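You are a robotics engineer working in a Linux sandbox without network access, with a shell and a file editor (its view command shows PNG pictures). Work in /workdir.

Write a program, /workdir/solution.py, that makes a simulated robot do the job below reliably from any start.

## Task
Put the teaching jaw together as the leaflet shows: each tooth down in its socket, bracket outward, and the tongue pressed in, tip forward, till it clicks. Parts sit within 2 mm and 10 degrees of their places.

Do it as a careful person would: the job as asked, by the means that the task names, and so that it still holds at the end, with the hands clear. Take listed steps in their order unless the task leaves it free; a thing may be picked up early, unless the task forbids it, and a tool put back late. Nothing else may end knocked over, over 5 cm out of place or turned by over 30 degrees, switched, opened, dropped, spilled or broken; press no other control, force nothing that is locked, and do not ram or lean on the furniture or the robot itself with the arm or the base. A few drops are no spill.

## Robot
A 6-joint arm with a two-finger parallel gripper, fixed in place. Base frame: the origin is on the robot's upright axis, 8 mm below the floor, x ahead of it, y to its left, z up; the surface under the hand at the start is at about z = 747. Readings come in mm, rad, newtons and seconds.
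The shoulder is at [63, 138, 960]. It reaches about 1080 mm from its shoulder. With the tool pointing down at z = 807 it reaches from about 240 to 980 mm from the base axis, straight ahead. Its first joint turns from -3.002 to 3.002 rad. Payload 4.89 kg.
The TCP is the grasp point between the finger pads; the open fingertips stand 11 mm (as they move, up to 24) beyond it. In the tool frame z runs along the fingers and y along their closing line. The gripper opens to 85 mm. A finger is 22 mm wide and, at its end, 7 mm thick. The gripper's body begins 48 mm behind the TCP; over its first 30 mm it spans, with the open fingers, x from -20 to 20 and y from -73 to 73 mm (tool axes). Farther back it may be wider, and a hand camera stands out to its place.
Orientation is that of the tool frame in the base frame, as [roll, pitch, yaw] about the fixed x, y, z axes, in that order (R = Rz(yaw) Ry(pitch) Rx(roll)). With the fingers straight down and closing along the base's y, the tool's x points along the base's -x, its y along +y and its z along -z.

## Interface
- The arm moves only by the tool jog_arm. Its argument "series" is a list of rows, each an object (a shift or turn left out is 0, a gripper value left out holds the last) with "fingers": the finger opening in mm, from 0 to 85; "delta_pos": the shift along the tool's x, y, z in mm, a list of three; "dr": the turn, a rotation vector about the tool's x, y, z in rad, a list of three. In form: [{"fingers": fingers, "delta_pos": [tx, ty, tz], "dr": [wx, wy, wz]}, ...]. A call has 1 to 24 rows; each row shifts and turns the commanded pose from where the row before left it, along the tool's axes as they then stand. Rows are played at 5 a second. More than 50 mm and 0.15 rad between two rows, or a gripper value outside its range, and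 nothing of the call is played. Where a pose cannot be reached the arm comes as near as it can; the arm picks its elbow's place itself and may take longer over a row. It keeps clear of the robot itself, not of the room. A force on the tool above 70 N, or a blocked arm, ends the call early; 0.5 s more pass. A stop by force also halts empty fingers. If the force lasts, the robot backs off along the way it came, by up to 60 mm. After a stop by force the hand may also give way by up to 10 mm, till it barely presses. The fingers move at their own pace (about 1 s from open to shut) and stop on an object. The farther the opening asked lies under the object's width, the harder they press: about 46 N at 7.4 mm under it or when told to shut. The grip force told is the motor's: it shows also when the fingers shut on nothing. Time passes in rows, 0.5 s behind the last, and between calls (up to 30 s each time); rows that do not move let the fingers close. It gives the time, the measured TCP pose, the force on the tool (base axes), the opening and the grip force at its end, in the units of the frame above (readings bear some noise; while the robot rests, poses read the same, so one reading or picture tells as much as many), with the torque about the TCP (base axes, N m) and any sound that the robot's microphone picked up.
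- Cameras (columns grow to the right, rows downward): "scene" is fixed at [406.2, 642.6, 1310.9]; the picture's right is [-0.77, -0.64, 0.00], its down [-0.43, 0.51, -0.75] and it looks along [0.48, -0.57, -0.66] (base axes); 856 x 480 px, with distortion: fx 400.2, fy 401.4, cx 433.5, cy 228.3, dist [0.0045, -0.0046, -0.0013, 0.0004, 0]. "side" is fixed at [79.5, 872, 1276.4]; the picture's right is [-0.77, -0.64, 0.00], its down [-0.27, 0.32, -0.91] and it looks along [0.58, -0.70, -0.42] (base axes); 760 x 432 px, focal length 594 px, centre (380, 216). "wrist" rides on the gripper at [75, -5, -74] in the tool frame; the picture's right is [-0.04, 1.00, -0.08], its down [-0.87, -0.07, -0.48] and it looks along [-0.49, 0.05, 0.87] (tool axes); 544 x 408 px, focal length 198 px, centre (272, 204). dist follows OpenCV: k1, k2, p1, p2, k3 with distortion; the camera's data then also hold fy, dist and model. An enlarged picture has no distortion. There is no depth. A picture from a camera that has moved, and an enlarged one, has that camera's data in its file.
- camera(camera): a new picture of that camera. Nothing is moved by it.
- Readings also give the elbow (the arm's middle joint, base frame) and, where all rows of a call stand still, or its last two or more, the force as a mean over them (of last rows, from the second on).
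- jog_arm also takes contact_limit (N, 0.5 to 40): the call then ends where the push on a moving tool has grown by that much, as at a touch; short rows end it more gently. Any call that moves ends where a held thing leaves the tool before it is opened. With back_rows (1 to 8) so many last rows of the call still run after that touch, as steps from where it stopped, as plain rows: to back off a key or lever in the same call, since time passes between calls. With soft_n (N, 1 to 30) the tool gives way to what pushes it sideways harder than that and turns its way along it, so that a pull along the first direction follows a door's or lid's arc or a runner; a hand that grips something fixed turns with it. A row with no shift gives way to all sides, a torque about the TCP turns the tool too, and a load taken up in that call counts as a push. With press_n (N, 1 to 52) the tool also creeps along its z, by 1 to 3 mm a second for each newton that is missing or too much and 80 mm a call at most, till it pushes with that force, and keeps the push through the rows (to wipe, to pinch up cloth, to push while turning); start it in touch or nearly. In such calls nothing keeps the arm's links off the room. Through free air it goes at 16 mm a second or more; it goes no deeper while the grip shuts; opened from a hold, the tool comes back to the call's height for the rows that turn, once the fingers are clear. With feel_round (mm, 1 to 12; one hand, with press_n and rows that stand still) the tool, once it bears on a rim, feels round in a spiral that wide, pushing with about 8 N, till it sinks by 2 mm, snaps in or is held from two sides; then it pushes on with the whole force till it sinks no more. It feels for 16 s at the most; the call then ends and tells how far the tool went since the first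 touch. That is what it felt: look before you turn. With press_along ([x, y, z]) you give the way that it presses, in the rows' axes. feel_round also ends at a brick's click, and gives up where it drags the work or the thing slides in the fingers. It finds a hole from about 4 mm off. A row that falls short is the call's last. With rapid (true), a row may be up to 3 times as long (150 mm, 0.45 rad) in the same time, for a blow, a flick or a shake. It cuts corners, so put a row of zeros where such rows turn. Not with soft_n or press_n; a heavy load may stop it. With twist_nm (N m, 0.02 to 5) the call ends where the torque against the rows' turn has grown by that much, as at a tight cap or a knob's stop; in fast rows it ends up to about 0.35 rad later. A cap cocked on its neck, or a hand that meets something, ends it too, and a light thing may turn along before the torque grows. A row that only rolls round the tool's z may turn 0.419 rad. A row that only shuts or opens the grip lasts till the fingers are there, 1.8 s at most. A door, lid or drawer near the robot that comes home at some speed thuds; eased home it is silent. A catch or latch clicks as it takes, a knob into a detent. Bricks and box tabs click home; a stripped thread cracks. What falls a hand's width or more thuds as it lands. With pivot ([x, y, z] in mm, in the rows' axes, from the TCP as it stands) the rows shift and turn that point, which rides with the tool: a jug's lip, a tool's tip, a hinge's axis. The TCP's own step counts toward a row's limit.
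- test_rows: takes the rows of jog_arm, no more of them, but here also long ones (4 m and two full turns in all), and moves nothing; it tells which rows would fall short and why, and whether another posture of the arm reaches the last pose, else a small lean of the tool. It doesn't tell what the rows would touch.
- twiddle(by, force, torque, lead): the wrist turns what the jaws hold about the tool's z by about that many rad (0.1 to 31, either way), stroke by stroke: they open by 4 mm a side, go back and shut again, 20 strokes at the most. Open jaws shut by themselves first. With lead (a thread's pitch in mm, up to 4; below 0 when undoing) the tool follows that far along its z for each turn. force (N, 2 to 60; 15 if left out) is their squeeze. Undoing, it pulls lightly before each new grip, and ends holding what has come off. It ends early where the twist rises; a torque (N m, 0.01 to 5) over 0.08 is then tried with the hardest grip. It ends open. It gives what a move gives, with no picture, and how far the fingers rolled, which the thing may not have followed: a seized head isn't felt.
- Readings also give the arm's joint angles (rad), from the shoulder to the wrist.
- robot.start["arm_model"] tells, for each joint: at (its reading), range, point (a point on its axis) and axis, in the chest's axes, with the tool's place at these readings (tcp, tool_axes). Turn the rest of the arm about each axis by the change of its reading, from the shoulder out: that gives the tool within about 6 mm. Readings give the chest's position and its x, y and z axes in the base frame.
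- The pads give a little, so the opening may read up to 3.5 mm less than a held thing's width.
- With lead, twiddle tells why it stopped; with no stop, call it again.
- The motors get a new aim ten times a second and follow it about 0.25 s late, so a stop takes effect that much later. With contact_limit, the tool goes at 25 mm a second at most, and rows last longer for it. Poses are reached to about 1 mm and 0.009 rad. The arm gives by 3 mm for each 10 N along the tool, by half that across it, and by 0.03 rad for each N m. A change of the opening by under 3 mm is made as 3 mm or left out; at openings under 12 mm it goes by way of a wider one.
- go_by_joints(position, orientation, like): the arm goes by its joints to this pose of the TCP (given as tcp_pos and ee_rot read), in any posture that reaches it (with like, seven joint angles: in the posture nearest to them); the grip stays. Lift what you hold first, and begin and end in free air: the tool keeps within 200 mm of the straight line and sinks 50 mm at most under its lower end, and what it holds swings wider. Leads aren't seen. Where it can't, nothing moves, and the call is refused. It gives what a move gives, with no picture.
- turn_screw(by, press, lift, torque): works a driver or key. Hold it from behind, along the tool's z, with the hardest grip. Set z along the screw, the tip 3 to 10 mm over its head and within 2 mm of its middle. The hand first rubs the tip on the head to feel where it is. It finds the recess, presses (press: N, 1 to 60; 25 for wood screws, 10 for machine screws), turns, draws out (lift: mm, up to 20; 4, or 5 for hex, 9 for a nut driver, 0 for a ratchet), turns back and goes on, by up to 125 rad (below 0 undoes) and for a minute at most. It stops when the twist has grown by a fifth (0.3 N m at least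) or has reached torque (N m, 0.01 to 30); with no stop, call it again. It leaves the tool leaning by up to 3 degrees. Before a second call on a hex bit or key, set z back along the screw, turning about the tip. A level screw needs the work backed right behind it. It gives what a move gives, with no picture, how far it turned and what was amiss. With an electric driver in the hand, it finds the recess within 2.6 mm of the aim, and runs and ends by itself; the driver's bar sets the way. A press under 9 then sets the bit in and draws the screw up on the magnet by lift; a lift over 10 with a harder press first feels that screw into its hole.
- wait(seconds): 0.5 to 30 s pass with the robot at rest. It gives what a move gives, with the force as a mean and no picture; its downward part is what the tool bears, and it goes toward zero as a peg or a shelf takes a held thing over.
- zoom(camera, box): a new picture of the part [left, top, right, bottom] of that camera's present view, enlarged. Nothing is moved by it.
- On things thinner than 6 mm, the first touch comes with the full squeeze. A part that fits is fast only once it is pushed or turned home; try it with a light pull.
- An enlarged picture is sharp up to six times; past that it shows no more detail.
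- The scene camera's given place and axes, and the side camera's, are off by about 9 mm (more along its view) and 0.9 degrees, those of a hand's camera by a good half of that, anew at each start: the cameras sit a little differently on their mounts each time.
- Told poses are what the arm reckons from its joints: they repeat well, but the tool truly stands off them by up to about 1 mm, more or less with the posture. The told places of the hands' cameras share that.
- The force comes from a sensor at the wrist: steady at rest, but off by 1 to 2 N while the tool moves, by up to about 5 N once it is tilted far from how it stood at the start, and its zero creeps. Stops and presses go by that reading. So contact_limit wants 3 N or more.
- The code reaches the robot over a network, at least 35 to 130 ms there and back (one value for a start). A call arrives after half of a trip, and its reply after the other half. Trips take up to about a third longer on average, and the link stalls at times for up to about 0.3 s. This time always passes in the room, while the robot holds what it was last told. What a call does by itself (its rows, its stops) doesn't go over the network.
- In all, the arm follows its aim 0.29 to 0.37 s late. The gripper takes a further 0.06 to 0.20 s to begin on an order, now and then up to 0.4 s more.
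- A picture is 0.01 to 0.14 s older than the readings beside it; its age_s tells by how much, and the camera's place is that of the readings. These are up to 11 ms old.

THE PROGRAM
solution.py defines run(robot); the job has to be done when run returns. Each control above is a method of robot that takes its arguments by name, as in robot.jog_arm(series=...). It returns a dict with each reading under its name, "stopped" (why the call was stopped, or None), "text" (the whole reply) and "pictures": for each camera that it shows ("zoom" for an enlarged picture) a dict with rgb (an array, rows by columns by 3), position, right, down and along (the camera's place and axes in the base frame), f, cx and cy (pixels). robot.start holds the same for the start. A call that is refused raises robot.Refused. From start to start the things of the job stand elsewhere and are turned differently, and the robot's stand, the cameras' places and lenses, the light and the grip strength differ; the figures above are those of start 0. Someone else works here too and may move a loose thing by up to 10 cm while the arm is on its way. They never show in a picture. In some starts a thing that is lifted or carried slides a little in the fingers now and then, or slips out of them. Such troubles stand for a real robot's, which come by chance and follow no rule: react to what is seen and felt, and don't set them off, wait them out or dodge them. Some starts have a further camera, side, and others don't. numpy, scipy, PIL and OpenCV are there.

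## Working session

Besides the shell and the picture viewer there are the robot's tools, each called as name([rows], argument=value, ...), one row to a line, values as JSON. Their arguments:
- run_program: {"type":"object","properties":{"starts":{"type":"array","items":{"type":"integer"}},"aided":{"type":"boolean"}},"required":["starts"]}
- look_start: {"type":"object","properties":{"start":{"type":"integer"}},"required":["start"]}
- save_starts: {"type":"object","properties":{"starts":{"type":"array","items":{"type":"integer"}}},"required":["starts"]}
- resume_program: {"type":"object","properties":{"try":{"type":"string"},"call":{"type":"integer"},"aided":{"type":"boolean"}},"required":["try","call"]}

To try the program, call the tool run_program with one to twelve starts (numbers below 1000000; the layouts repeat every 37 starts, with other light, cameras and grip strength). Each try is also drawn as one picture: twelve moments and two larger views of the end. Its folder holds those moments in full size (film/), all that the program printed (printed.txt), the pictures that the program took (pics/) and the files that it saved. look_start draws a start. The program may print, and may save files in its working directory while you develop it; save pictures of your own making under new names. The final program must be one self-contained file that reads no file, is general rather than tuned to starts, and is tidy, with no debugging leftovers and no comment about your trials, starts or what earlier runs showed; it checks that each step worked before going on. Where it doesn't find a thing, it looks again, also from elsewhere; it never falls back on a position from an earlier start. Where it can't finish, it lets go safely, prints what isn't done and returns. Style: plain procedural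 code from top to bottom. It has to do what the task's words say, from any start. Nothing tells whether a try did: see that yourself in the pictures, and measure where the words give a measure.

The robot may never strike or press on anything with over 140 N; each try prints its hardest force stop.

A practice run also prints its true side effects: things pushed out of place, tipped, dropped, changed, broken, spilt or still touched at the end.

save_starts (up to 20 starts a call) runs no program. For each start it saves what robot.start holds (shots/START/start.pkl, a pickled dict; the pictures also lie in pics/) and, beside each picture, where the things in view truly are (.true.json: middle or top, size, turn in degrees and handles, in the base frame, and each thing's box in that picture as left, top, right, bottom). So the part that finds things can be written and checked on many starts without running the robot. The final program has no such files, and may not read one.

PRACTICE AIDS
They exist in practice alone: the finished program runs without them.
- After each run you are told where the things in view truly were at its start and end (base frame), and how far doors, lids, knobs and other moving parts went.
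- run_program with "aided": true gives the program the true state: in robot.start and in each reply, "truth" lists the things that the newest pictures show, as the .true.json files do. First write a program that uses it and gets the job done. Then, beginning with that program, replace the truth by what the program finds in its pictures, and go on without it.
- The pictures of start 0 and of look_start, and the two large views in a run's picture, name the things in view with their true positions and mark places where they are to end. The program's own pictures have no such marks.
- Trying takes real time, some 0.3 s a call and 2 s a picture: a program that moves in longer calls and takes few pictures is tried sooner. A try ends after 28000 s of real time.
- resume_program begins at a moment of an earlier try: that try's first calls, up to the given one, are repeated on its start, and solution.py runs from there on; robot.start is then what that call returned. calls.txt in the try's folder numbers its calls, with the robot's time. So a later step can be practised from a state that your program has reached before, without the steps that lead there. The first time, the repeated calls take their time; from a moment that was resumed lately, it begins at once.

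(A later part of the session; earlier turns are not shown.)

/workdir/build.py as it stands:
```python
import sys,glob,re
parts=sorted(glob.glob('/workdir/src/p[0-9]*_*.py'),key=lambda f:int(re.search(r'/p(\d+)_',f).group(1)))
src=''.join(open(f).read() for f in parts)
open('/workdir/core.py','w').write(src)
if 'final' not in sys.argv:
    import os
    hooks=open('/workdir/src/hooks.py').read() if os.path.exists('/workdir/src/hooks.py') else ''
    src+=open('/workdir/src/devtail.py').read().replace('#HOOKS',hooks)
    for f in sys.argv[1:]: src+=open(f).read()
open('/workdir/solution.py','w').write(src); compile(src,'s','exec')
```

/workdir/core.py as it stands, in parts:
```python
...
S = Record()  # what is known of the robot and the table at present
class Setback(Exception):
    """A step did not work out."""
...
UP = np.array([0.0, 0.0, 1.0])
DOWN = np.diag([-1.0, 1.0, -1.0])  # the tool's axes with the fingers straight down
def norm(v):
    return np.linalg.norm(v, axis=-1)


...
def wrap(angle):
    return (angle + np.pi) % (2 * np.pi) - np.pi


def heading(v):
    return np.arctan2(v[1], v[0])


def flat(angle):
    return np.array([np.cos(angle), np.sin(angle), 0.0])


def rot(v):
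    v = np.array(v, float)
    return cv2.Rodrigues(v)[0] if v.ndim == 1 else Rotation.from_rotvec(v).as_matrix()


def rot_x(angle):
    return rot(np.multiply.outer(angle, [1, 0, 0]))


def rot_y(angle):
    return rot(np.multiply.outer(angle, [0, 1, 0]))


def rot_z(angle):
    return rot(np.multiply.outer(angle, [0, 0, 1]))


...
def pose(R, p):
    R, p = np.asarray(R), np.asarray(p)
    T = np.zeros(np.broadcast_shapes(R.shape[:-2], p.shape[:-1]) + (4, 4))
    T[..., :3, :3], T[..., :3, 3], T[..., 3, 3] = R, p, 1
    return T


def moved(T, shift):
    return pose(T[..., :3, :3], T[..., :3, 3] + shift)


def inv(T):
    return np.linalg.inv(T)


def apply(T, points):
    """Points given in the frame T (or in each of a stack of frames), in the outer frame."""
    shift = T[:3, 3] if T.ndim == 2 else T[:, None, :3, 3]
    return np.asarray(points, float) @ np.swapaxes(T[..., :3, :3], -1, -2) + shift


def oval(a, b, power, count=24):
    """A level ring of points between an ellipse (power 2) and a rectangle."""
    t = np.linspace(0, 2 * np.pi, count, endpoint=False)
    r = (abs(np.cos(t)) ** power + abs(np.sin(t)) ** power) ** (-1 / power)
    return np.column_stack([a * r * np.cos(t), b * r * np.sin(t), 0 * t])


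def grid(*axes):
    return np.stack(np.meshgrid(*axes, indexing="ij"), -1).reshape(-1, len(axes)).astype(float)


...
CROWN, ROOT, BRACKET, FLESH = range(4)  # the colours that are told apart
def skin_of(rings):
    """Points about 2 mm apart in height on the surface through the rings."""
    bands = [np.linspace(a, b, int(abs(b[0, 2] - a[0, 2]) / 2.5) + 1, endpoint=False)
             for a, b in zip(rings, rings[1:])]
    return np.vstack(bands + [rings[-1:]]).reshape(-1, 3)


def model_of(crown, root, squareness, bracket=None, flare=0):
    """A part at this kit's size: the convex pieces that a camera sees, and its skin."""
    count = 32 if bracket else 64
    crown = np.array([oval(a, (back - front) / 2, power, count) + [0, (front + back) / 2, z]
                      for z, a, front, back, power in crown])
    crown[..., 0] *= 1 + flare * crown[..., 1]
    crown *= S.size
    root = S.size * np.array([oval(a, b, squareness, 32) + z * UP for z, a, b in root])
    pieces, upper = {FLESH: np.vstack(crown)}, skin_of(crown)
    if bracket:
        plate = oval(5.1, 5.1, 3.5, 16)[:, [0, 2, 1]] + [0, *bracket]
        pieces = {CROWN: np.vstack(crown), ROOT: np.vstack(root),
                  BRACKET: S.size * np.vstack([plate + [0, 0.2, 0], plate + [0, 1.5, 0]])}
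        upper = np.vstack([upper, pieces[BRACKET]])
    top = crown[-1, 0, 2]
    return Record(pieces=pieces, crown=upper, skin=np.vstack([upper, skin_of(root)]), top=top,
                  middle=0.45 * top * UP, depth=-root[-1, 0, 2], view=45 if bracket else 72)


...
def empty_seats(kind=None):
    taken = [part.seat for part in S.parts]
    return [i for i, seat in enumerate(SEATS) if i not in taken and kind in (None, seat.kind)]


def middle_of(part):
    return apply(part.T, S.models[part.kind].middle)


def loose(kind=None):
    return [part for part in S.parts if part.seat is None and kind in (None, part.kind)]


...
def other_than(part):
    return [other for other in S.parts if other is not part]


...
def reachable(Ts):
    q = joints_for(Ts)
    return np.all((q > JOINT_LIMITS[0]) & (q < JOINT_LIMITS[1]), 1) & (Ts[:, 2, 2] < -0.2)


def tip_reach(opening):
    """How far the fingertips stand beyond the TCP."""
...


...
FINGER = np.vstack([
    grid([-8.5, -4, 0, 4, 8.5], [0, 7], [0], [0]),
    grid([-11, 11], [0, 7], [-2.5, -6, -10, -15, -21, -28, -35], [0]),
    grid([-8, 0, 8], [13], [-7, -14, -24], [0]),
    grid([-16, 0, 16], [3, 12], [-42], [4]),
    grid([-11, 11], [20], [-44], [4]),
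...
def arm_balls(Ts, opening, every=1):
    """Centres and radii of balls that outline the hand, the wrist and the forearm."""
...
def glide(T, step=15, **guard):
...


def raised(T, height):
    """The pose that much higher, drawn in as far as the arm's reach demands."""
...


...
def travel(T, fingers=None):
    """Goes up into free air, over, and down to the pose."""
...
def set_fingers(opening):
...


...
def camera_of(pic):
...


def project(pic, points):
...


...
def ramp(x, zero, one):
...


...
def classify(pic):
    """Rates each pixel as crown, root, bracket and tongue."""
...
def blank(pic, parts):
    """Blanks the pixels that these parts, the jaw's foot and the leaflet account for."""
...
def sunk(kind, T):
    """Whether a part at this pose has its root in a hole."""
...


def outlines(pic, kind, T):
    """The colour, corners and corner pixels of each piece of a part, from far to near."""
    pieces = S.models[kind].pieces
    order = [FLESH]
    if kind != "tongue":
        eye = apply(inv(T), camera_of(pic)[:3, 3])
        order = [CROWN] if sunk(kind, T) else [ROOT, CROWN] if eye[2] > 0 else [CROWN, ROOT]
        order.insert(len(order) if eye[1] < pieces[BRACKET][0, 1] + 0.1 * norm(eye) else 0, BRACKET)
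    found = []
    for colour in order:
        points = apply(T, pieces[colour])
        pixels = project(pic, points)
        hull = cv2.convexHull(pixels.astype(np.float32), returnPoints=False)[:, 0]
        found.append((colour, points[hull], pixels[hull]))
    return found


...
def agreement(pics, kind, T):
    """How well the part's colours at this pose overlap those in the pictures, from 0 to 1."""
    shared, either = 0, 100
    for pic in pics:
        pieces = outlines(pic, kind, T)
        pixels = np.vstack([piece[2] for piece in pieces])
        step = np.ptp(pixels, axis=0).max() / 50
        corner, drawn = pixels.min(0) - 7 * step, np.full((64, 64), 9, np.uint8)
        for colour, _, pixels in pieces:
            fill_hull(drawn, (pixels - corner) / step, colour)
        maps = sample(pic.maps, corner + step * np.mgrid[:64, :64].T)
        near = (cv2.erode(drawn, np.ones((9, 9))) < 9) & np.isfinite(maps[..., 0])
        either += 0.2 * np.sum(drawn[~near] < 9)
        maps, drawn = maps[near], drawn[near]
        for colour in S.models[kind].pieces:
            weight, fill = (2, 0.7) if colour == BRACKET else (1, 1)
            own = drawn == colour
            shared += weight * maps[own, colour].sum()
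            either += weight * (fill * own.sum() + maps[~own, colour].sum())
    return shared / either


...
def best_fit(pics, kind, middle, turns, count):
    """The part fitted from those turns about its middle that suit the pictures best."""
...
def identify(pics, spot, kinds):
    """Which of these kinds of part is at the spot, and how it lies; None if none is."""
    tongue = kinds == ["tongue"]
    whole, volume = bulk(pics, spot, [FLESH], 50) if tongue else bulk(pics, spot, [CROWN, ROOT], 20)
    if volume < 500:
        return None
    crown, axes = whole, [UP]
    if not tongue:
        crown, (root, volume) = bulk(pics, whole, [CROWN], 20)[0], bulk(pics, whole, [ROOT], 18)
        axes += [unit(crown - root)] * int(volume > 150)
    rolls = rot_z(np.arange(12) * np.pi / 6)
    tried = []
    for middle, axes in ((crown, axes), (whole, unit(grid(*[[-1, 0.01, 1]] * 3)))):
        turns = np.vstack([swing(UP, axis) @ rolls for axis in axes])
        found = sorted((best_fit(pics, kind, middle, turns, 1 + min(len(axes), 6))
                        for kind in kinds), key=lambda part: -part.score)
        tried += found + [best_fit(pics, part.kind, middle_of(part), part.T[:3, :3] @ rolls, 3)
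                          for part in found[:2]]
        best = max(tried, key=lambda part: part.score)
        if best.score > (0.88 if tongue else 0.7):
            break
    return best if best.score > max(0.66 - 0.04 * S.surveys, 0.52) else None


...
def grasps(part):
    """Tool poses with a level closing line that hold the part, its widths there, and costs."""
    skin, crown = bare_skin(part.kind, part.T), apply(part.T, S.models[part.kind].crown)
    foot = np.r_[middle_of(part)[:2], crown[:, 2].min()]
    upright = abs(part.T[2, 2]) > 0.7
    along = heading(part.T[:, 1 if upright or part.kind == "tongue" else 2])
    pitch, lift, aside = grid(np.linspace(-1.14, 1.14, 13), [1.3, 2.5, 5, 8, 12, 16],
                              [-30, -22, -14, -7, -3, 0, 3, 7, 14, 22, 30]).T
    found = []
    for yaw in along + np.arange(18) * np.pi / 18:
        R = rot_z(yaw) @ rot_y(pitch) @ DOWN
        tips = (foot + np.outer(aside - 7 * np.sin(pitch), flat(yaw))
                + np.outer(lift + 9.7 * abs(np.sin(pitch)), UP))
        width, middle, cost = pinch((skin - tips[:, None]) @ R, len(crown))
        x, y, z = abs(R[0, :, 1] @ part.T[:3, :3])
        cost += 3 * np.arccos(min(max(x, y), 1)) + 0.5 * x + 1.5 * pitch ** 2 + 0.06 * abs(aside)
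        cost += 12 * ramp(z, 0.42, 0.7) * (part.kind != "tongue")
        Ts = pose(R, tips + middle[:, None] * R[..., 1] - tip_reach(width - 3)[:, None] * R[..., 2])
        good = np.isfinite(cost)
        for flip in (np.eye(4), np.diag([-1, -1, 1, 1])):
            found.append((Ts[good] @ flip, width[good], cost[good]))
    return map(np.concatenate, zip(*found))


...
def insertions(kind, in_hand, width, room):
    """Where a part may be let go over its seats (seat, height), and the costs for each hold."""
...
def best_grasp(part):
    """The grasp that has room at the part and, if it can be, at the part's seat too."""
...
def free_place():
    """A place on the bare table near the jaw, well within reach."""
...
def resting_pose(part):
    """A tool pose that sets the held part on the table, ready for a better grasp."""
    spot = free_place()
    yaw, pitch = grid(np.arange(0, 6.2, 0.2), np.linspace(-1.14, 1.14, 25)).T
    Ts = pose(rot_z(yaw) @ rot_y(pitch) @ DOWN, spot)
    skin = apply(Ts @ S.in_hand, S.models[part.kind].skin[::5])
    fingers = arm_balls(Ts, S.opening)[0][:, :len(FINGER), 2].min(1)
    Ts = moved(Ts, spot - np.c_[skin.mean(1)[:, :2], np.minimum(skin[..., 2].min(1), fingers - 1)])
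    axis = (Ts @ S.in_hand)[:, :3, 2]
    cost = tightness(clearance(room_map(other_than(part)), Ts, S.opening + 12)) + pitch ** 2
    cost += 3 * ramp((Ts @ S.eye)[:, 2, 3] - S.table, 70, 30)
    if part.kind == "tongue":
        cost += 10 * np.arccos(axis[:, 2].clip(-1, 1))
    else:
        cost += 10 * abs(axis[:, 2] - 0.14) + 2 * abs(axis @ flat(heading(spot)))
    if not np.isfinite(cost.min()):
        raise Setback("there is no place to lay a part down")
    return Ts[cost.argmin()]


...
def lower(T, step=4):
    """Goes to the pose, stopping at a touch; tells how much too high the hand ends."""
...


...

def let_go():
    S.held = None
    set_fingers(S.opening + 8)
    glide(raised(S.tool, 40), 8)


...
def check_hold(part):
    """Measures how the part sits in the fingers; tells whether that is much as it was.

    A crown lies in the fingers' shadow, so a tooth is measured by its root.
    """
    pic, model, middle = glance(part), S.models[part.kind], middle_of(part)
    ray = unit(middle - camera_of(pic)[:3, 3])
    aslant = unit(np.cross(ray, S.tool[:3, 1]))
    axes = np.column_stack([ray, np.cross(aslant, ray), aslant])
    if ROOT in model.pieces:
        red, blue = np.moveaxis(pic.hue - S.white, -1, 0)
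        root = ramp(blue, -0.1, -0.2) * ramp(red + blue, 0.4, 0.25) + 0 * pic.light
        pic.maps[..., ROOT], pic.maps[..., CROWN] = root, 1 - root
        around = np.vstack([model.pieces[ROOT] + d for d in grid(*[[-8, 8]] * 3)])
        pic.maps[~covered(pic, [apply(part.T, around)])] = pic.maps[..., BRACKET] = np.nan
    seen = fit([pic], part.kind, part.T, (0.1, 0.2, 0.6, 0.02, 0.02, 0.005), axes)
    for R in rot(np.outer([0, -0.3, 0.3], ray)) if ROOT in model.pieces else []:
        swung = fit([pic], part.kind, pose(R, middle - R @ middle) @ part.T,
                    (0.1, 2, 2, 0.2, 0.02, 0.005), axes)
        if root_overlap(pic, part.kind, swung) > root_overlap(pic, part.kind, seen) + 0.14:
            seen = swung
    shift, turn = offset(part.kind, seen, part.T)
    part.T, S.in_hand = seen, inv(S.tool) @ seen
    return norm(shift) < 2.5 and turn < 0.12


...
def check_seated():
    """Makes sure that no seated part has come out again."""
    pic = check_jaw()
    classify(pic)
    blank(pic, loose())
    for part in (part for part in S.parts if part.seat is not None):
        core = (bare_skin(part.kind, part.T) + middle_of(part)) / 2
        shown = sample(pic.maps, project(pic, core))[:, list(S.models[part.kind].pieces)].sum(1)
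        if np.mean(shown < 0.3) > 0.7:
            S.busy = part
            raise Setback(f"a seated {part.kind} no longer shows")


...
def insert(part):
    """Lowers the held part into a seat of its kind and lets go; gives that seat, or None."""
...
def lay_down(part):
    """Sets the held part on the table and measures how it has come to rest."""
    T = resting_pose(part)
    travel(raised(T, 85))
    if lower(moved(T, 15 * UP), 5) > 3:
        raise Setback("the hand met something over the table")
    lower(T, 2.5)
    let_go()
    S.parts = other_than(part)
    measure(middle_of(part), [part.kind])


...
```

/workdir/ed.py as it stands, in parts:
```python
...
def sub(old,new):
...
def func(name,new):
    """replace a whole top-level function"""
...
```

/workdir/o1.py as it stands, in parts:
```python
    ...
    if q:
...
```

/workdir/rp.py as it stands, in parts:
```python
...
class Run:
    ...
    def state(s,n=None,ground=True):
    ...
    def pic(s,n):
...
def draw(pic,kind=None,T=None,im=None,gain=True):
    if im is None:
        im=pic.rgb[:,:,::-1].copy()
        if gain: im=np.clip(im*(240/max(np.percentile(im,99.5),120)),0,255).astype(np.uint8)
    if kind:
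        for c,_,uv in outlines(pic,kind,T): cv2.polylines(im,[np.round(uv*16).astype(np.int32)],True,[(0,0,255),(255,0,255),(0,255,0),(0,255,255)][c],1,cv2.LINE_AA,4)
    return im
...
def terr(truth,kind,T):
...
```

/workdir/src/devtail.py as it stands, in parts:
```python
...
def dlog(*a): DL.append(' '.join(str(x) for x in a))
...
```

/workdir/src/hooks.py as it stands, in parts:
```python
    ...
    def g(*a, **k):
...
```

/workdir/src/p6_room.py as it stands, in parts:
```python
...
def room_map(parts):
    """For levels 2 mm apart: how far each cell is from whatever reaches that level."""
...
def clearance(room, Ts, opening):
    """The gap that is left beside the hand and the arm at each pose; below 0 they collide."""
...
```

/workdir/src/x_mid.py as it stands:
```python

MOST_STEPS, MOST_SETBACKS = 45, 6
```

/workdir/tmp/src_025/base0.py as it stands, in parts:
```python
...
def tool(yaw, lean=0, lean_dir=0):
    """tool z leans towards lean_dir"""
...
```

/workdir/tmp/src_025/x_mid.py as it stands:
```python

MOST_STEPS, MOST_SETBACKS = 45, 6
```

View /workdir/tmp/a.png

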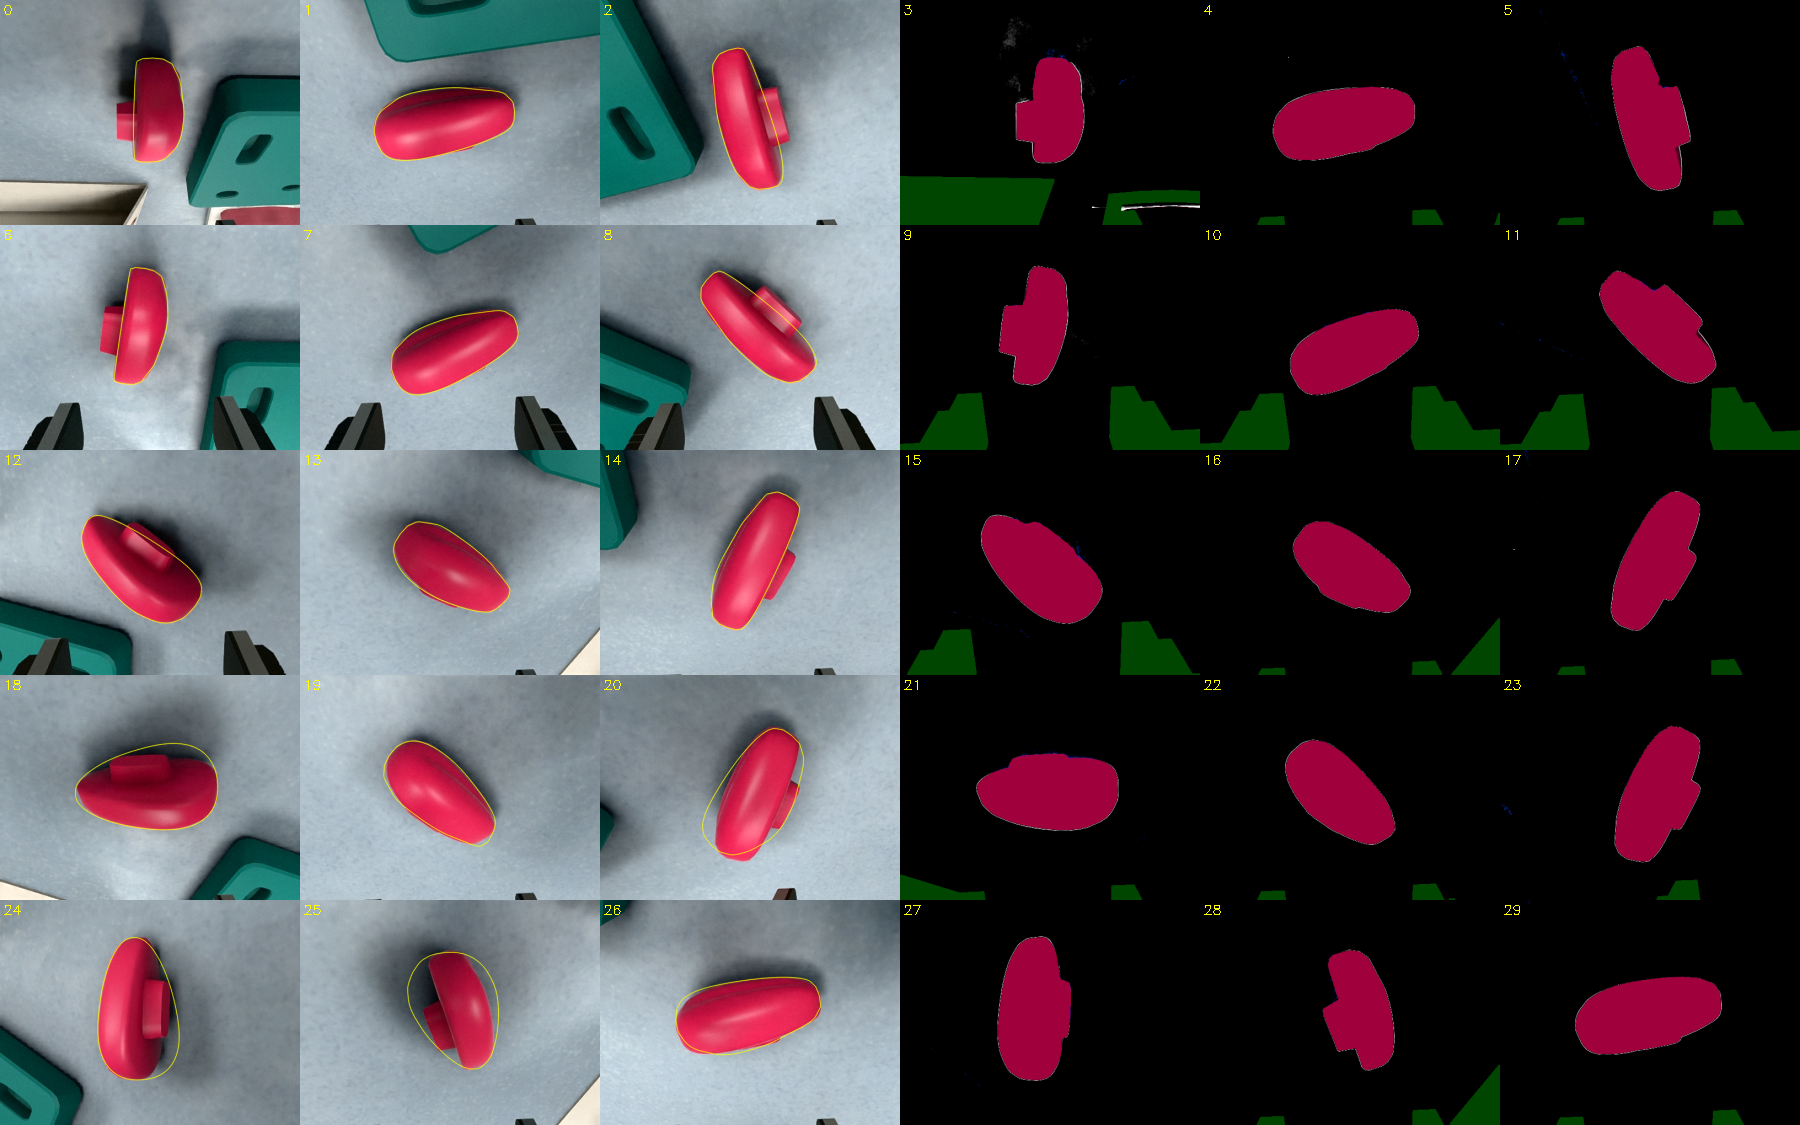

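```bash
cd /workdir && cp -r src tmp/src_027 && python3 - <<'EOF'
from ed import *
sub('''    pieces, upper = {FLESH: np.vstack(crown)}, skin_of(crown)
    if bracket:
        plate = oval(5.1, 5.1, 3.5, 16)[:, [0, 2, 1]] + [0, *bracket]
        pieces = {CROWN: np.vstack(crown), ROOT: np.vstack(root),
                  BRACKET: S.size * np.vstack([plate + [0, 0.2, 0], plate + [0, 1.5, 0]])}
        upper = np.vstack([upper, pieces[BRACKET]])
    top = crown[-1, 0, 2]
    return Record(pieces=pieces, crown=upper, skin=np.vstack([upper, skin_of(root)]), top=top,
                  middle=0.45 * top * UP, depth=-root[-1, 0, 2], view=45 if bracket else 72)
''','''    pieces, upper = {CROWN: np.vstack(crown), ROOT: np.vstack(root)}, skin_of(crown)
    if bracket:
        plate = oval(5.1, 5.1, 3.5, 16)[:, [0, 2, 1]] + [0, *bracket]
        pieces[BRACKET] = S.size * np.vstack([plate + [0, 0.2, 0], plate + [0, 1.5, 0]])
        upper = np.vstack([upper, pieces[BRACKET]])
    top = crown[-1, 0, 2]
    return Record(pieces=pieces, colours=list(pieces) if bracket else [FLESH], crown=upper,
                  skin=np.vstack([upper, skin_of(root)]), top=top, middle=0.45 * top * UP,
                  depth=-root[-1, 0, 2], view=45 if bracket else 72)
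''')
func('outlines','''
def outlines(pic, kind, T):
    """The colour, corners and corner pixels of each piece of a part, from far to near."""
    pieces, eye = S.models[kind].pieces, apply(inv(T), camera_of(pic)[:3, 3])
    order = [CROWN] if sunk(kind, T) else [ROOT, CROWN] if eye[2] > 0 else [CROWN, ROOT]
    if BRACKET in pieces:
        order.insert(2 if eye[1] < pieces[BRACKET][0, 1] + 0.1 * norm(eye) else 0, BRACKET)
    found = []
    for piece in order:
        points = apply(T, pieces[piece])
        pixels = project(pic, points)
        hull = cv2.convexHull(pixels.astype(np.float32), returnPoints=False)[:, 0]
        found.append((FLESH if kind == "tongue" else piece, points[hull], pixels[hull]))
    return found
''')
sub("for colour in S.models[kind].pieces:","for colour in S.models[kind].colours:")
sub("[:, list(S.models[part.kind].pieces)]","[:, S.models[part.kind].colours]")
sub("    if ROOT in model.pieces:\n","    if ROOT in model.colours:\n")
sub("if ROOT in model.pieces else []","if ROOT in model.colours else []")
sub("[1.3, 2.5, 5, 8, 12, 16],","[1.3, 2.5, 5, 8, 12, 16, 35],")
sub('''        cost += 3 * np.arccos(min(max(x, y), 1)) + 0.5 * x + 1.5 * pitch ** 2 + 0.06 * abs(aside)
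        cost += 12 * ramp(z, 0.42, 0.7) * (part.kind != "tongue")
''','''        cost += 1.5 * pitch ** 2 + 0.06 * abs(aside)
        if part.kind == "tongue":
            cost += 30 * y
        else:
            cost += 3 * np.arccos(min(max(x, y), 1)) + 0.5 * x + 12 * ramp(z, 0.42, 0.7)
''')
sub('''    yaw, pitch = grid(np.arange(0, 6.2, 0.2), np.linspace(-1.14, 1.14, 25)).T
    Ts = pose(rot_z(yaw) @ rot_y(pitch) @ DOWN, spot)
    skin = apply(Ts @ S.in_hand, S.models[part.kind].skin[::5])
    fingers = arm_balls(Ts, S.opening)[0][:, :len(FINGER), 2].min(1)
''','''    yaw, pitch, roll = grid(np.arange(0, 6.2, 0.2), np.linspace(-1.14, 1.14, 25),
                            np.linspace(-0.9, 0.9, 13) if part.kind == "tongue" else [0]).T
    Ts = pose(rot_z(yaw) @ rot_x(roll) @ rot_y(pitch) @ DOWN, spot)
    skin = apply(Ts @ S.in_hand, S.models[part.kind].skin[::5])
    fingers = arm_balls(Ts, S.opening + 10)[0][:, :2 * len(FINGER), 2].min(1)
''')
sub('''def let_go():
    S.held = None
    set_fingers(S.opening + 8)
    glide(raised(S.tool, 40), 8)
''','''def let_go(back=0):
    """Opens the fingers, draws them that far back along themselves, and lifts them."""
    S.held = None
    set_fingers(S.opening + 8)
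    glide(raised(moved(S.tool, -back * S.tool[:3, 2]), 40 - back), 8)
''')
sub('''    lower(T, 2.5)
    let_go()
''','''    lower(T, 2.5)
    let_go(36)
''')
EOF
python3 build.py src/x_mid.py; python3 o1.py 27_26 163 166 177 199 213; cat mkres.py; grep -h "left the tool" runs/*/dlog.txt | cut -c1-70; python3 - <<'EOF'
from rp import *
r=Run('27_26')
for n in (166,169,180):
    r.state(n); 
    if n==166: S.parts.append(r.log[163]['ident'][3])
    part=loose('tongue')[0]; g=best_grasp(part); I=inv(part.T)@g.T
    print(g.cost,g.risk,g.width,I[:3,1],I[:3,2],apply(I,tip_reach(g.width)*UP))
EOF
```

```text
163 tongue 0.92 model tongue [-0.78  0.05 -0.77] [np.float64(0.88), np.float64(0.87), np.float64(0.85)] rests 1.0
166 tongue 0.92 model tongue [-0.64  0.71 -0.89] [np.float64(0.87), np.float64(0.87), np.float64(0.89)] rests 1.0
177 tongue 0.82 model tongue [-0.71  0.94  0.61] [np.float64(0.82), np.float64(0.78), np.float64(0.75)] rests 1.0
199 tongue 0.85 model tongue [-1.62  2.25 -2.78] [np.float64(0.79), np.float64(0.87), np.float64(0.77)] rests 1.0
213 tongue 0.92 model tongue [-0.21  0.09 -0.72] [np.float64(0.86), np.float64(0.87), np.float64(0.86)] rests 1.0
white [ 0.03 -0.11] table [-0.07  0.04] rack_blue 0.45421553
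"""mkres.py 19_15:131 ... -> builds a dev solution that can resume at these pictures"""
import sys,base64,pickle,os
from rp import *
out=[]
extra=[a for a in sys.argv[1:] if a.endswith('.py')]
for a in sys.argv[1:]:
    if a in extra: continue
    name,n=a.split(':'); r=Run(name); L=r.log[int(n)]; lines=open(r.dir+'/calls.txt').read().split('\n'); lines=[l for l in lines if l[:1].isdigit()]
    zooms=[l for l in lines if l.split()[3]=='zoom'][-len(r.log):]; l=zooms[int(n)]
    out.append((float(l.split()[1]),L['S'])); print(r.dir.split('/')[-1],l,L['who'][-4:])
open('tmp/res.py','w').write('''
import base64
RES = pickle.loads(base64.b64decode(%r))
_wake = wake; _ts = take_stock
def wake(robot):
    global take_stock
    _wake(robot)
    t, s = min(RES, key=lambda r: abs(r[0] - robot.start['time']) + norm(r[1]['tool'][:3, 3] - S.tool[:3, 3]))
    if abs(t - robot.start['time']) < 30:
        vars(S).update(s); S.fronts = []; S.busy = None; S.models = {k: model_of(**v) for k, v in KIT.items()}; S.ground = height_map([])
        def once():
            global take_stock
            take_stock = _ts
        take_stock = once
'''%base64.b64encode(pickle.dumps(out)))
os.system('python3 build.py tmp/res.py '+' '.join(extra))
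  ! lay_down c314 #118 stopped in row 17: the held thing left the tool
  ! insert c695 #239 stopped in row 10: the held thing left the tool; 
  ! pick c761 #265 stopped in row 4: the held thing left the tool; the
  ! pick c841 #296 stopped in row 5: the held thing left the tool; the
  ! pick c914 #323 stopped in row 5: the held thing left the tool; the
  ! insert c325 #126 stopped in row 7: the held thing left the tool; t
  ! lay_down c253 #100 stopped in row 12: the held thing left the tool
  ! lay_down c212 #85 stopped in row 5: the held thing left the tool; 
  ! insert c141 #66 stopped in row 24: the held thing left the tool; t
  ! pick c164 #76 stopped in row 8: the held thing left the tool; the 
  ! insert c213 #85 stopped in row 1: the held thing left the tool; th
  ! insert c351 #127 stopped in row 11: the held thing left the tool; 
  ! pick c400 #141 stopped in row 1: the held thing left the tool; the
  ! pick c453 #161 stopped in row 1: the held thing left the tool; the
  ! insert c253 #97 stopped in row 16: the held thing left the tool; t
  ! insert c339 #124 stopped in row 10: the held thing left the tool; 
  ! lower c358 #132 stopped in row 6: the held thing left the tool; th
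  ! insert c353 #130 stopped in row 6: the held thing left the tool; t
  ! insert c377 #133 stopped in row 5: the held thing left the tool; t
  ! insert c449 #156 stopped in row 5: the held thing left the tool; t
8.970094918741525 0.970094918741525 23.46421863692165 [-0.03  0.    1.  ] [0.98 0.22 0.03] [-14.12   4.88  11.96]
9.09685516558941 1.0968551655894097 23.481156043140338 [ 0.02  0.   -1.  ] [0.98 0.19 0.02] [-14.07   5.2   11.92]
8.91941767919547 0.9194176791954703 23.523960941024818 [-0. -0.  1.] [0.98 0.2  0.  ] [-14.57   2.22  11.76]
```

```bash
cd /workdir && python3 - <<'EOF'
from ed import *
sub('''    rolls = rot_z(np.arange(12) * np.pi / 6)
    tried = []
''','''    rolls = spins = rot_z(np.arange(12) * np.pi / 6)
    if tongue:
        spins = np.vstack([rot_y(np.arange(12) * np.pi / 6) @ flip for flip in rolls[::6]])
    tried = []
''')
sub('''        tried += found + [best_fit(pics, part.kind, middle_of(part), part.T[:3, :3] @ rolls, 3)
                          for part in found[:2]]
''','''        tried += found + [best_fit(pics, part.kind, middle_of(part), part.T[:3, :3] @ spins,
                                   12 if tongue else 3) for part in found[:2]]
''')
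EOF
python3 build.py src/x_mid.py; time python3 o1.py 27_26 163 166 177 188 199 213; cat > o5.py <<'EOF'
from rp import *
import os
# replay all tongue identifications
for d in sorted(glob.glob('runs/0*_start*')):
    a=os.path.basename(d); k=int(a[:3])
    if k not in map(int,sys.argv[1:]): continue
    r=Run('%d_%s'%(k,a.split('start')[1])); out=[]
    for n,L in enumerate(r.log):
        if 'ident' in L and L['ident'][1]==['tongue']:
            spot,kinds,idx,old=L['ident']; r.state(idx[-1]); ps=[r.pic(i) for i in idx]
            for p in ps: classify(p); blank(p,S.parts)
            q=identify(ps,spot,kinds)
            if q:
                t,d=terr(L['truth'] or r.truth,q.kind,q.T); out.append('#%d %.2f(%s) %.1f t%d/%d y%d'%(n,q.score,old and round(old.score,2),norm(d),np.degrees(np.arccos(q.T[2,2])),t['tilt'],np.degrees(wrap(heading(q.T[:,0])-np.radians(t['yaw'])))))
            else: out.append('None(%s)'%(old and round(old.score,2)))
    print(a,'; '.join(out))
EOF
python3 o5.py 25 26 27
```

```text
163 tongue 0.92 model tongue [-0.78  0.05 -0.77] [np.float64(0.88), np.float64(0.87), np.float64(0.85)] rests 1.0
166 tongue 0.92 model tongue [-0.64  0.71 -0.89] [np.float64(0.87), np.float64(0.87), np.float64(0.89)] rests 1.0
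177 tongue 0.91 model tongue [-0.84  1.19 -1.96] [np.float64(0.89), np.float64(0.88), np.float64(0.85)] rests 0.988501994923601
188 tongue 0.93 model tongue [-0.34  0.96 -0.97] [np.float64(0.89), np.float64(0.88), np.float64(0.88)] rests 1.0
199 tongue 0.93 model tongue [-0.54  0.6  -0.82] [np.float64(0.88), np.float64(0.9), np.float64(0.86)] rests 1.0
213 tongue 0.92 model tongue [-0.17  0.38 -0.67] [np.float64(0.87), np.float64(0.87), np.float64(0.86)] rests 1.0
white [ 0.03 -0.11] table [-0.07  0.04] rack_blue 0.45421553
025_start1 #15 0.94(0.94) 0.4 t1/0 y0
025_start10 #15 0.94(0.94) 0.4 t1/0 y0
025_start13 #15 0.93(0.93) 1.5 t0/0 y0
025_start4 #15 0.95(0.95) 0.8 t1/0 y0
025_start5 #15 0.94(0.94) 0.9 t1/0 y0
025_start7 #18 0.94(0.94) 0.8 t1/0 y0; None(None); None(None); #185 0.53(None) 11.9 t26/0 y7; None(None); #198 0.54(0.56) 21.1 t101/0 y-28; None(0.54); #206 0.56(0.55) 21.7 t32/0 y-38; #217 0.59(0.53) 15.4 t19/0 y-9; #221 0.57(0.57) 19.3 t44/0 y-112; #225 0.57(0.56) 14.2 t44/0 y-146; #235 0.57(0.57) 14.3 t18/0 y2; None(None); None(0.54); #252 0.56(0.56) 12.9 t26/0 y25; #256 0.54(0.55) 22.2 t50/0 y87; #266 0.52(0.54) 27.1 t108/0 y52; #270 0.52(0.55) 22.3 t42/0 y-68; #274 0.54(0.55) 9.0 t37/0 y-144; #278 0.59(0.59) 13.1 t19/0 y2; #282 0.74(0.74) 0.5 t2/0 y0; #294 0.95(0.95) 0.9 t1/0 y0
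025_start8 #15 0.93(0.93) 0.7 t0/0 y0
025_start9 #15 0.93(0.93) 1.4 t1/0 y0
026_start14 #19 0.94(0.94) 0.6 t0/0 y0
026_start17 #15 0.94(0.94) 1.0 t1/0 y0
026_start18 #15 0.94(0.94) 0.5 t0/0 y0
026_start19 #15 0.94(0.94) 1.1 t0/0 y0
026_start22 #15 0.93(0.93) 0.8 t0/0 y0
026_start23 #15 0.94(0.94) 0.9 t0/0 y0
026_start24 #24 0.93(0.93) 0.8 t0/0 y0
026_start25 #18 0.93(0.93) 1.0 t0/0 y0
027_start20 #15 0.94(0.94) 0.5 t0/0 y0
027_start26 #15 0.94(0.94) 0.8 t0/0 y0; #163 0.92(0.87) 1.1 t92/91 y10; #166 0.92(0.87) 1.3 t90/91 y0; #177 0.91(0.89) 2.4 t89/91 y-10; #188 0.93(0.9) 1.4 t90/91 y-2; #199 0.93(0.85) 1.1 t90/91 y-1; #203 0.92(0.85) 1.0 t90/91 y-1; #213 0.92(0.79) 0.8 t89/91 y-7; #217 0.85(0.8) 3.7 t78/91 y-138
027_start27 #15 0.95(0.95) 1.2 t0/0 y0
027_start30 #15 0.93(0.93) 0.7 t0/0 y0
027_start32 #15 0.94(0.94) 0.3 t0/0 y0
027_start34 #17 0.93(0.93) 0.7 t0/0 y0
027_start35 #15 0.94(0.94) 1.2 t0/0 y0
027_start6 #18 0.95(0.95) 1.3 t0/0 y0
real	0m5.332s
user	0m5.337s
sys	0m0.125s
```

```bash
cd /workdir && cat > src/x_drop.py <<'EOF'

MOST_STEPS, MOST_SETBACKS = 130, 45
_rng = [None]; _left = {'tongue': 6}; _armed = [False]; _play = play; _hover = hover_over_seat; _done = set(); _since = [0]
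P_TOOTH = 0.45
_print = print
def print(*a):
    if not str(a[0]).startswith('Looking'): _print(*a)
    else:
        dlog('SETBACK', a[0][20:90]); _since[0] += 1
        if _since[0] > 7: raise RuntimeError('stuck')
def hover_over_seat(part):
    if _rng[0] is None: _rng[0] = np.random.default_rng(int(abs(S.jaw[0, 3]) * 1000))
    rng = _rng[0]; key = len(empty_seats())
    ok = np.isfinite(insertions(part.kind, S.in_hand[None], S.opening + 1.5, room_map(other_than(part)))[1].min())
    if ok and part.kind == 'tongue' and _left['tongue'] > 0:
        _left['tongue'] -= 1; _armed[0] = True
        if rng.random() < 0.5:
            spot = free_place()
            for _ in range(100):
                T = pose(rot(flat(rng.uniform(0, 6.3)) * rng.uniform(0.7, 1.2)) @ S.tool[:3, :3], spot + 90 * UP)
                if reachable(T[None])[0] and clearance(room_map([]), T[None], 85)[0] > 5:
                    _armed[0] = False; travel(T); S.held = None; set_fingers(85); _since[0] = 0; raise Setback('TEST DROP (tilted)')
    elif ok and key not in _done and part.kind != 'tongue':
        _done.add(key); _armed[0] = rng.random() < P_TOOTH; _since[0] = 0
    return _hover(part)
def play(rows, **guard):
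    if _armed[0] and S.held:
        _armed[0] = False; i = _rng[0].integers(0, len(rows)); rows = [dict(r) for r in rows[:i + 3]]; rows[i]['fingers'] = float(min(S.opening + 20, 85))
        S.held = None; _play(rows); _since[0] = 0; raise Setback('TEST DROP %d' % i)
    return _play(rows, **guard)
EOF
python3 build.py src/x_drop.py; cat summ.sh dl.sh
```

```text
#!/bin/bash
# summ.sh NNN
for d in $(ls -d runs/$1_start* | sort -V); do echo "== $d $(grep 'FINAL\|^cpu' $d/dlog.txt | tr '\n' ' ') laid $(grep -c '^lay_down' $d/dlog.txt) maxmiss $(grep '^inspect' $d/dlog.txt | head -n -2 | awk '{print $5}' | sort -g | tail -1)"; grep "best_push\|MOVED\| NO \|  ! \|FAILED\|^press.*False\|WRONG.*s$\|Error" $d/dlog.txt | cut -c1-${2:-110} | head -${3:-14}; done
#!/bin/bash
grep -v "^lower\|^inspect.*miss 0\.\|^check_hold.* [0-3]deg\|^press\|^lay_down\|^jaw err" runs/$1/dlog.txt | sed 's/ [0-9.]*s$//; s/| was.*| now/|/; s/| seat.*//' | cut -c1-${2:-130} | head -${3:-60}
```

run_program(starts=[26,30,7,31], aided=true)

```text
start 26: the program ran to its end; ended at 4823 s after 2156 calls; force stops 0; side effects: none; picture: runs/028_start26/film.png
truly, at the start (base frame, mm): teaching jaw middle [737.0, 316.0, 755.0], turned -86.0 degrees; incisor middle [620.0, 445.0, 736.0], turned -71.0 degrees; incisor middle [803.0, 676.0, 737.0], turned 154.0 degrees; incisor middle [592.0, 173.0, 736.0], turned 42.0 degrees; incisor middle [776.0, 129.0, 766.0], turned -104.0 degrees; canine tooth middle [834.0, 577.0, 768.0], turned -69.0 degrees; canine tooth middle [715.0, 75.0, 768.0], turned 85.0 degrees; premolar middle [778.0, 585.0, 765.0], turned -70.0 degrees; premolar middle [581.0, 206.0, 739.0], turned 91.0 degrees; premolar middle [826.0, 518.0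, 764.0], turned 82.0 degrees; premolar middle [830.0, 192.0, 739.0], turned 1.0 degrees; large molar middle [541.0, 450.0, 755.0], turned -112.0 degrees; large molar middle [772.0, 70.0, 765.0], turned -84.0 degrees; small molar middle [720.0, 133.0, 764.0], turned 63.0 degrees; small molar middle [769.0, 527.0, 763.0], turned -8.0 degrees; model tongue middle [831.0, 62.0, 771.0], turned 175.0 degrees
truly, at the end (base frame, mm): teaching jaw middle [738.0, 316.0, 755.0], turned -86.0 degrees; incisor middle [673.0, 302.0, 781.0], turned -76.0 degrees; incisor middle [673.0, 321.0, 781.0], turned -100.0 degrees; incisor middle [710.0, 314.0, 774.0], turned -42.0 degrees; incisor middle [678.0, 338.0, 781.0], turned -122.0 degrees; canine tooth middle [695.0, 271.0, 784.0], turned -38.0 degrees; canine tooth middle [691.0, 355.0, 784.0], turned -135.0 degrees; premolar middle [728.0, 380.0, 780.0], turned -157.0 degrees; premolar middle [715.0, 259.0, 780.0], turned -26.0 degrees; premolar middle [708.0, 369.0, 780.0], turned -147.0 degrees; premolar middle [736.0, 251.0, 780.0], turned -17.0 degrees; large molar middle [765.0, 245.0, 779.0], turned -8.0 degrees; large molar middle [756.0, 389.0, 779.0], turned -163.0 degrees; small molar middle [797.0, 243.0, 778.0], turned 1.0 degrees; small molar middle [788.0, 395.0, 778.0], turned -174.0 degrees; model tongue middle [593.0, 381.0, 749.0], turned 17.0 degrees
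7: raise RuntimeError('stuck')
                      ^^^^^^^^^^^^^^^^^^^^^^^^^^^
RuntimeError: stuck

During handling of the above exception, another exception occurred:

Traceback (most recent call last):
  File "solution.py", line 1736, in run
    try: _run(Spy(robot))
         ~~~~^^^^^^^^^^^^
  File "solution.py", line 1718, in _run
    look(S.jaw[:3, 3], 115, UP, 230); j = [t for t in TRUTH if 'jaw' in t['name']][0]; a = np.radians(j['yaw']); out = []
    ~~~~^^^^^^^^^^^^^^^^^^^^^^^^^^^^
  File "solution.py", line 530, in look
    travel(Ts[free[0]], None if S.held else 55)
    ~~~~~~^^^^^^^^^^^^^^^^^^^^^^^^^^^^^^^^^^^^^
  File "solution.py", line 1729, in travel
    try: _travel(T, fingers)
         ~~~~~~~^^^^^^^^^^^^
  File "solution.py", line 426, in travel
    raise Setback(f"the arm fell {miss:.0f} mm short of its aim")
<run_path>.Setback: the arm fell 184 mm short of its aim

start 30: the program ran to its end; ended at 3912 s after 1856 calls; force stops 0; side effects: none; picture: runs/028_start30/film.png
truly, at the start (base frame, mm): teaching jaw middle [673.0, 389.0, 774.0], turned 71.0 degrees; incisor middle [585.0, 607.0, 784.0], turned -92.0 degrees; incisor middle [771.0, 646.0, 784.0], turned -92.0 degrees; incisor middle [600.0, 48.0, 754.0], turned 111.0 degrees; incisor middle [690.0, 192.0, 784.0], turned -105.0 degrees; canine tooth middle [712.0, 654.0, 788.0], turned -111.0 degrees; canine tooth middle [619.0, 143.0, 789.0], turned -129.0 degrees; premolar middle [652.0, 661.0, 785.0], turned -111.0 degrees; premolar middle [829.0, 143.0, 756.0], turned 59.0 degrees; premolar middle [704.0, 592.0, 783.0], turned -97.0 degrees; premolar middle [751.0, 194.0, 785.0], turned -80.0 degrees; large molar middle [464.0, 515.0, 774.0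], turned -106.0 degrees; large molar middle [678.0, 131.0, 782.0], turned 79.0 degrees; small molar middle [631.0, 204.0, 783.0], turned 61.0 degrees; small molar middle [645.0, 600.0, 782.0], turned -7.0 degrees; model tongue middle [739.0, 116.0, 791.0], turned 169.0 degrees
truly, at the end (base frame, mm): teaching jaw middle [672.0, 389.0, 774.0], turned 71.0 degrees; incisor middle [734.0, 357.0, 800.0], turned 62.0 degrees; incisor middle [739.0, 395.0, 800.0], turned 100.0 degrees; incisor middle [740.0, 375.0, 800.0], turned 83.0 degrees; incisor middle [721.0, 343.0, 800.0], turned 40.0 degrees; canine tooth middle [731.0, 415.0, 804.0], turned 125.0 degrees; canine tooth middle [702.0, 332.0, 804.0], turned 23.0 degrees; premolar middle [700.0, 451.0, 799.0], turned 140.0 degrees; premolar middle [655.0, 323.0, 799.0], turned 2.0 degrees; premolar middle [680.0, 325.0, 799.0], turned 9.0 degrees; premolar middle [717.0, 434.0, 799.0], turned 131.0 degrees; large molar middle [625.0, 325.0, 798.0], turned -8.0 degrees; large molar middle [674.0, 469.0, 798.0], turned 149.0 degrees; small molar middle [643.0, 484.0, 798.0], turned 156.0 degrees; small molar middle [591.0, 332.0, 798.0], turned -16.0 degrees; model tongue middle [396.0, 177.0, 768.0], turned 45.0 degrees
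ine 395, in glide
    return play(rows_through(line(S.tool, T, step)), **guard)
  File "solution.py", line 1773, in play
    return _play(rows, **guard)
  File "solution.py", line 365, in play
    raise Setback(stop)
<run_path>.Setback: stopped in row 6: the held thing left the tool; the commanded pose is now the measured one

During handling of the above exception, another exception occurred:

Traceback (most recent call last):
  File "solution.py", line 1736, in run
    try: _run(Spy(robot))
         ~~~~^^^^^^^^^^^^
  File "solution.py", line 1715, in _run
    try: _rr(robot)
         ~~~^^^^^^^
  File "solution.py", line 1629, in run
    print(f"Looking again, since {setback}.")
    ~~~~~^^^^^^^^^^^^^^^^^^^^^^^^^^^^^^^^^^^^
  File "solution.py", line 1753, in print
    if _since[0] > 7: raise RuntimeError('stuck')
                      ^^^^^^^^^^^^^^^^^^^^^^^^^^^
RuntimeError: stuck

start 7: the program ran to its end; ended at 6551 s after 2879 calls; force stops 0; side effects: none; picture: runs/028_start7/film.png
truly, at the start (base frame, mm): teaching jaw middle [708.0, 342.0, 767.0], turned 87.0 degrees; incisor middle [819.0, 621.0, 749.0], turned 150.0 degrees; incisor middle [687.0, 699.0, 749.0], turned 65.0 degrees; incisor middle [570.0, 233.0, 749.0], turned -42.0 degrees; incisor middle [704.0, 134.0, 777.0], turned 92.0 degrees; canine tooth middle [638.0, 615.0, 780.0], turned 77.0 degrees; canine tooth middle [661.0, 68.0, 780.0], turned -107.0 degrees; premolar middle [585.0, 602.0, 775.0], turned 104.0 degrees; premolar middle [514.0, 140.0, 751.0], turned 32.0 degrees; premolar middle [652.0, 561.0, 775.0], turned 104.0 degrees; premolar middle [803.0, 174.0, 751.0], turned 45.0 degrees; large molar middle [532.0, 589.0, 776.0], turned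 -66.0 degrees; large molar middle [714.0, 79.0, 775.0], turned 101.0 degrees; small molar middle [650.0, 124.0, 775.0], turned -70.0 degrees; small molar middle [599.0, 548.0, 774.0], turned 104.0 degrees; model tongue middle [771.0, 86.0, 783.0], turned 12.0 degrees
truly, at the end (base frame, mm): teaching jaw middle [708.0, 342.0, 767.0], turned 87.0 degrees; incisor middle [765.0, 364.0, 792.0], turned 119.0 degrees; incisor middle [769.0, 330.0, 792.0], turned 74.0 degrees; incisor middle [770.0, 348.0, 792.0], turned 98.0 degrees; incisor middle [762.0, 314.0, 792.0], turned 54.0 degrees; canine tooth middle [753.0, 379.0, 794.0], turned 134.0 degrees; canine tooth middle [748.0, 300.0, 794.0], turned 38.0 degrees; premolar middle [709.0, 281.0, 790.0], turned 19.0 degrees; premolar middle [730.0, 288.0, 790.0], turned 27.0 degrees; premolar middle [717.0, 404.0, 790.0], turned 155.0 degrees; premolar middle [736.0, 393.0, 790.0], turned 146.0 degrees; large molar middle [691.0, 413.0, 790.0], turned 166.0 degrees; large molar middle [682.0, 275.0, 790.0], turned 8.0 degrees; small molar middle [659.0, 419.0, 789.0], turned 174.0 degrees; small molar middle [650.0, 273.0, 789.0], turned -3.0 degrees; model tongue middle [546.0, 285.0, 761.0], turned 40.0 degrees
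Not in place: tongue

start 31: the program ran to its end; ended at 6814 s after 2906 calls; force stops 0; side effects: none; picture: runs/028_start31/film.png
truly, at the start (base frame, mm): teaching jaw middle [679.0, 306.0, 766.0], turned -107.0 degrees; incisor middle [671.0, 442.0, 746.0], turned -156.0 degrees; incisor middle [826.0, 638.0, 746.0], turned -176.0 degrees; incisor middle [660.0, 15.0, 777.0], turned -93.0 degrees; incisor middle [770.0, 89.0, 776.0], turned -89.0 degrees; canine tooth middle [799.0, 569.0, 779.0], turned 75.0 degrees; canine tooth middle [718.0, 22.0, 780.0], turned -95.0 degrees; premolar middle [740.0, 576.0, 775.0], turned 90.0 degrees; premolar middle [899.0, -15.0, 749.0], turned 73.0 degrees; premolar middle [792.0, 508.0, 776.0], turned -108.0 degrees; premolar middle [886.0, 424.0, 749.0], turned -157.0 degrees; large molar middle [531.0, 419.0, 766.0], turned 171.0 degrees; large molar middle [777.0, 29.0, 776.0], turned 83.0 degrees; small molar middle [712.0, 82.0, 773.0], turned 96.0 degrees; small molar middle [733.0, 515.0, 773.0], turned 83.0 degrees; model tongue middle [839.0, 32.0, 782.0], turned -174.0 degrees
truly, at the end (base frame, mm): teaching jaw middle [679.0, 306.0, 766.0], turned -107.0 degrees; incisor middle [613.0, 316.0, 792.0], turned -95.0 degrees; incisor middle [618.0, 334.0, 792.0], turned -120.0 degrees; incisor middle [630.0, 349.0, 792.0], turned -139.0 degrees; incisor middle [615.0, 297.0, 792.0], turned -70.0 degrees; canine tooth middle [623.0, 278.0, 795.0], turned -58.0 degrees; canine tooth middle [648.0, 360.0, 795.0], turned -153.0 degrees; premolar middle [693.0, 371.0, 791.0], turned 179.0 degrees; premolar middle [638.0, 260.0, 791.0], turned -46.0 degrees; premolar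 middle [655.0, 245.0, 791.0], turned -38.0 degrees; premolar middle [669.0, 368.0, 791.0], turned -167.0 degrees; large molar middle [681.0, 228.0, 790.0], turned -28.0 degrees; large molar middle [723.0, 370.0, 790.0], turned 175.0 degrees; small molar middle [757.0, 365.0, 789.0], turned 166.0 degrees; small molar middle [711.0, 214.0, 789.0], turned -19.0 degrees; model tongue middle [499.0, 68.0, 760.0], turned -1.0 degrees
Not in place: tongue
```

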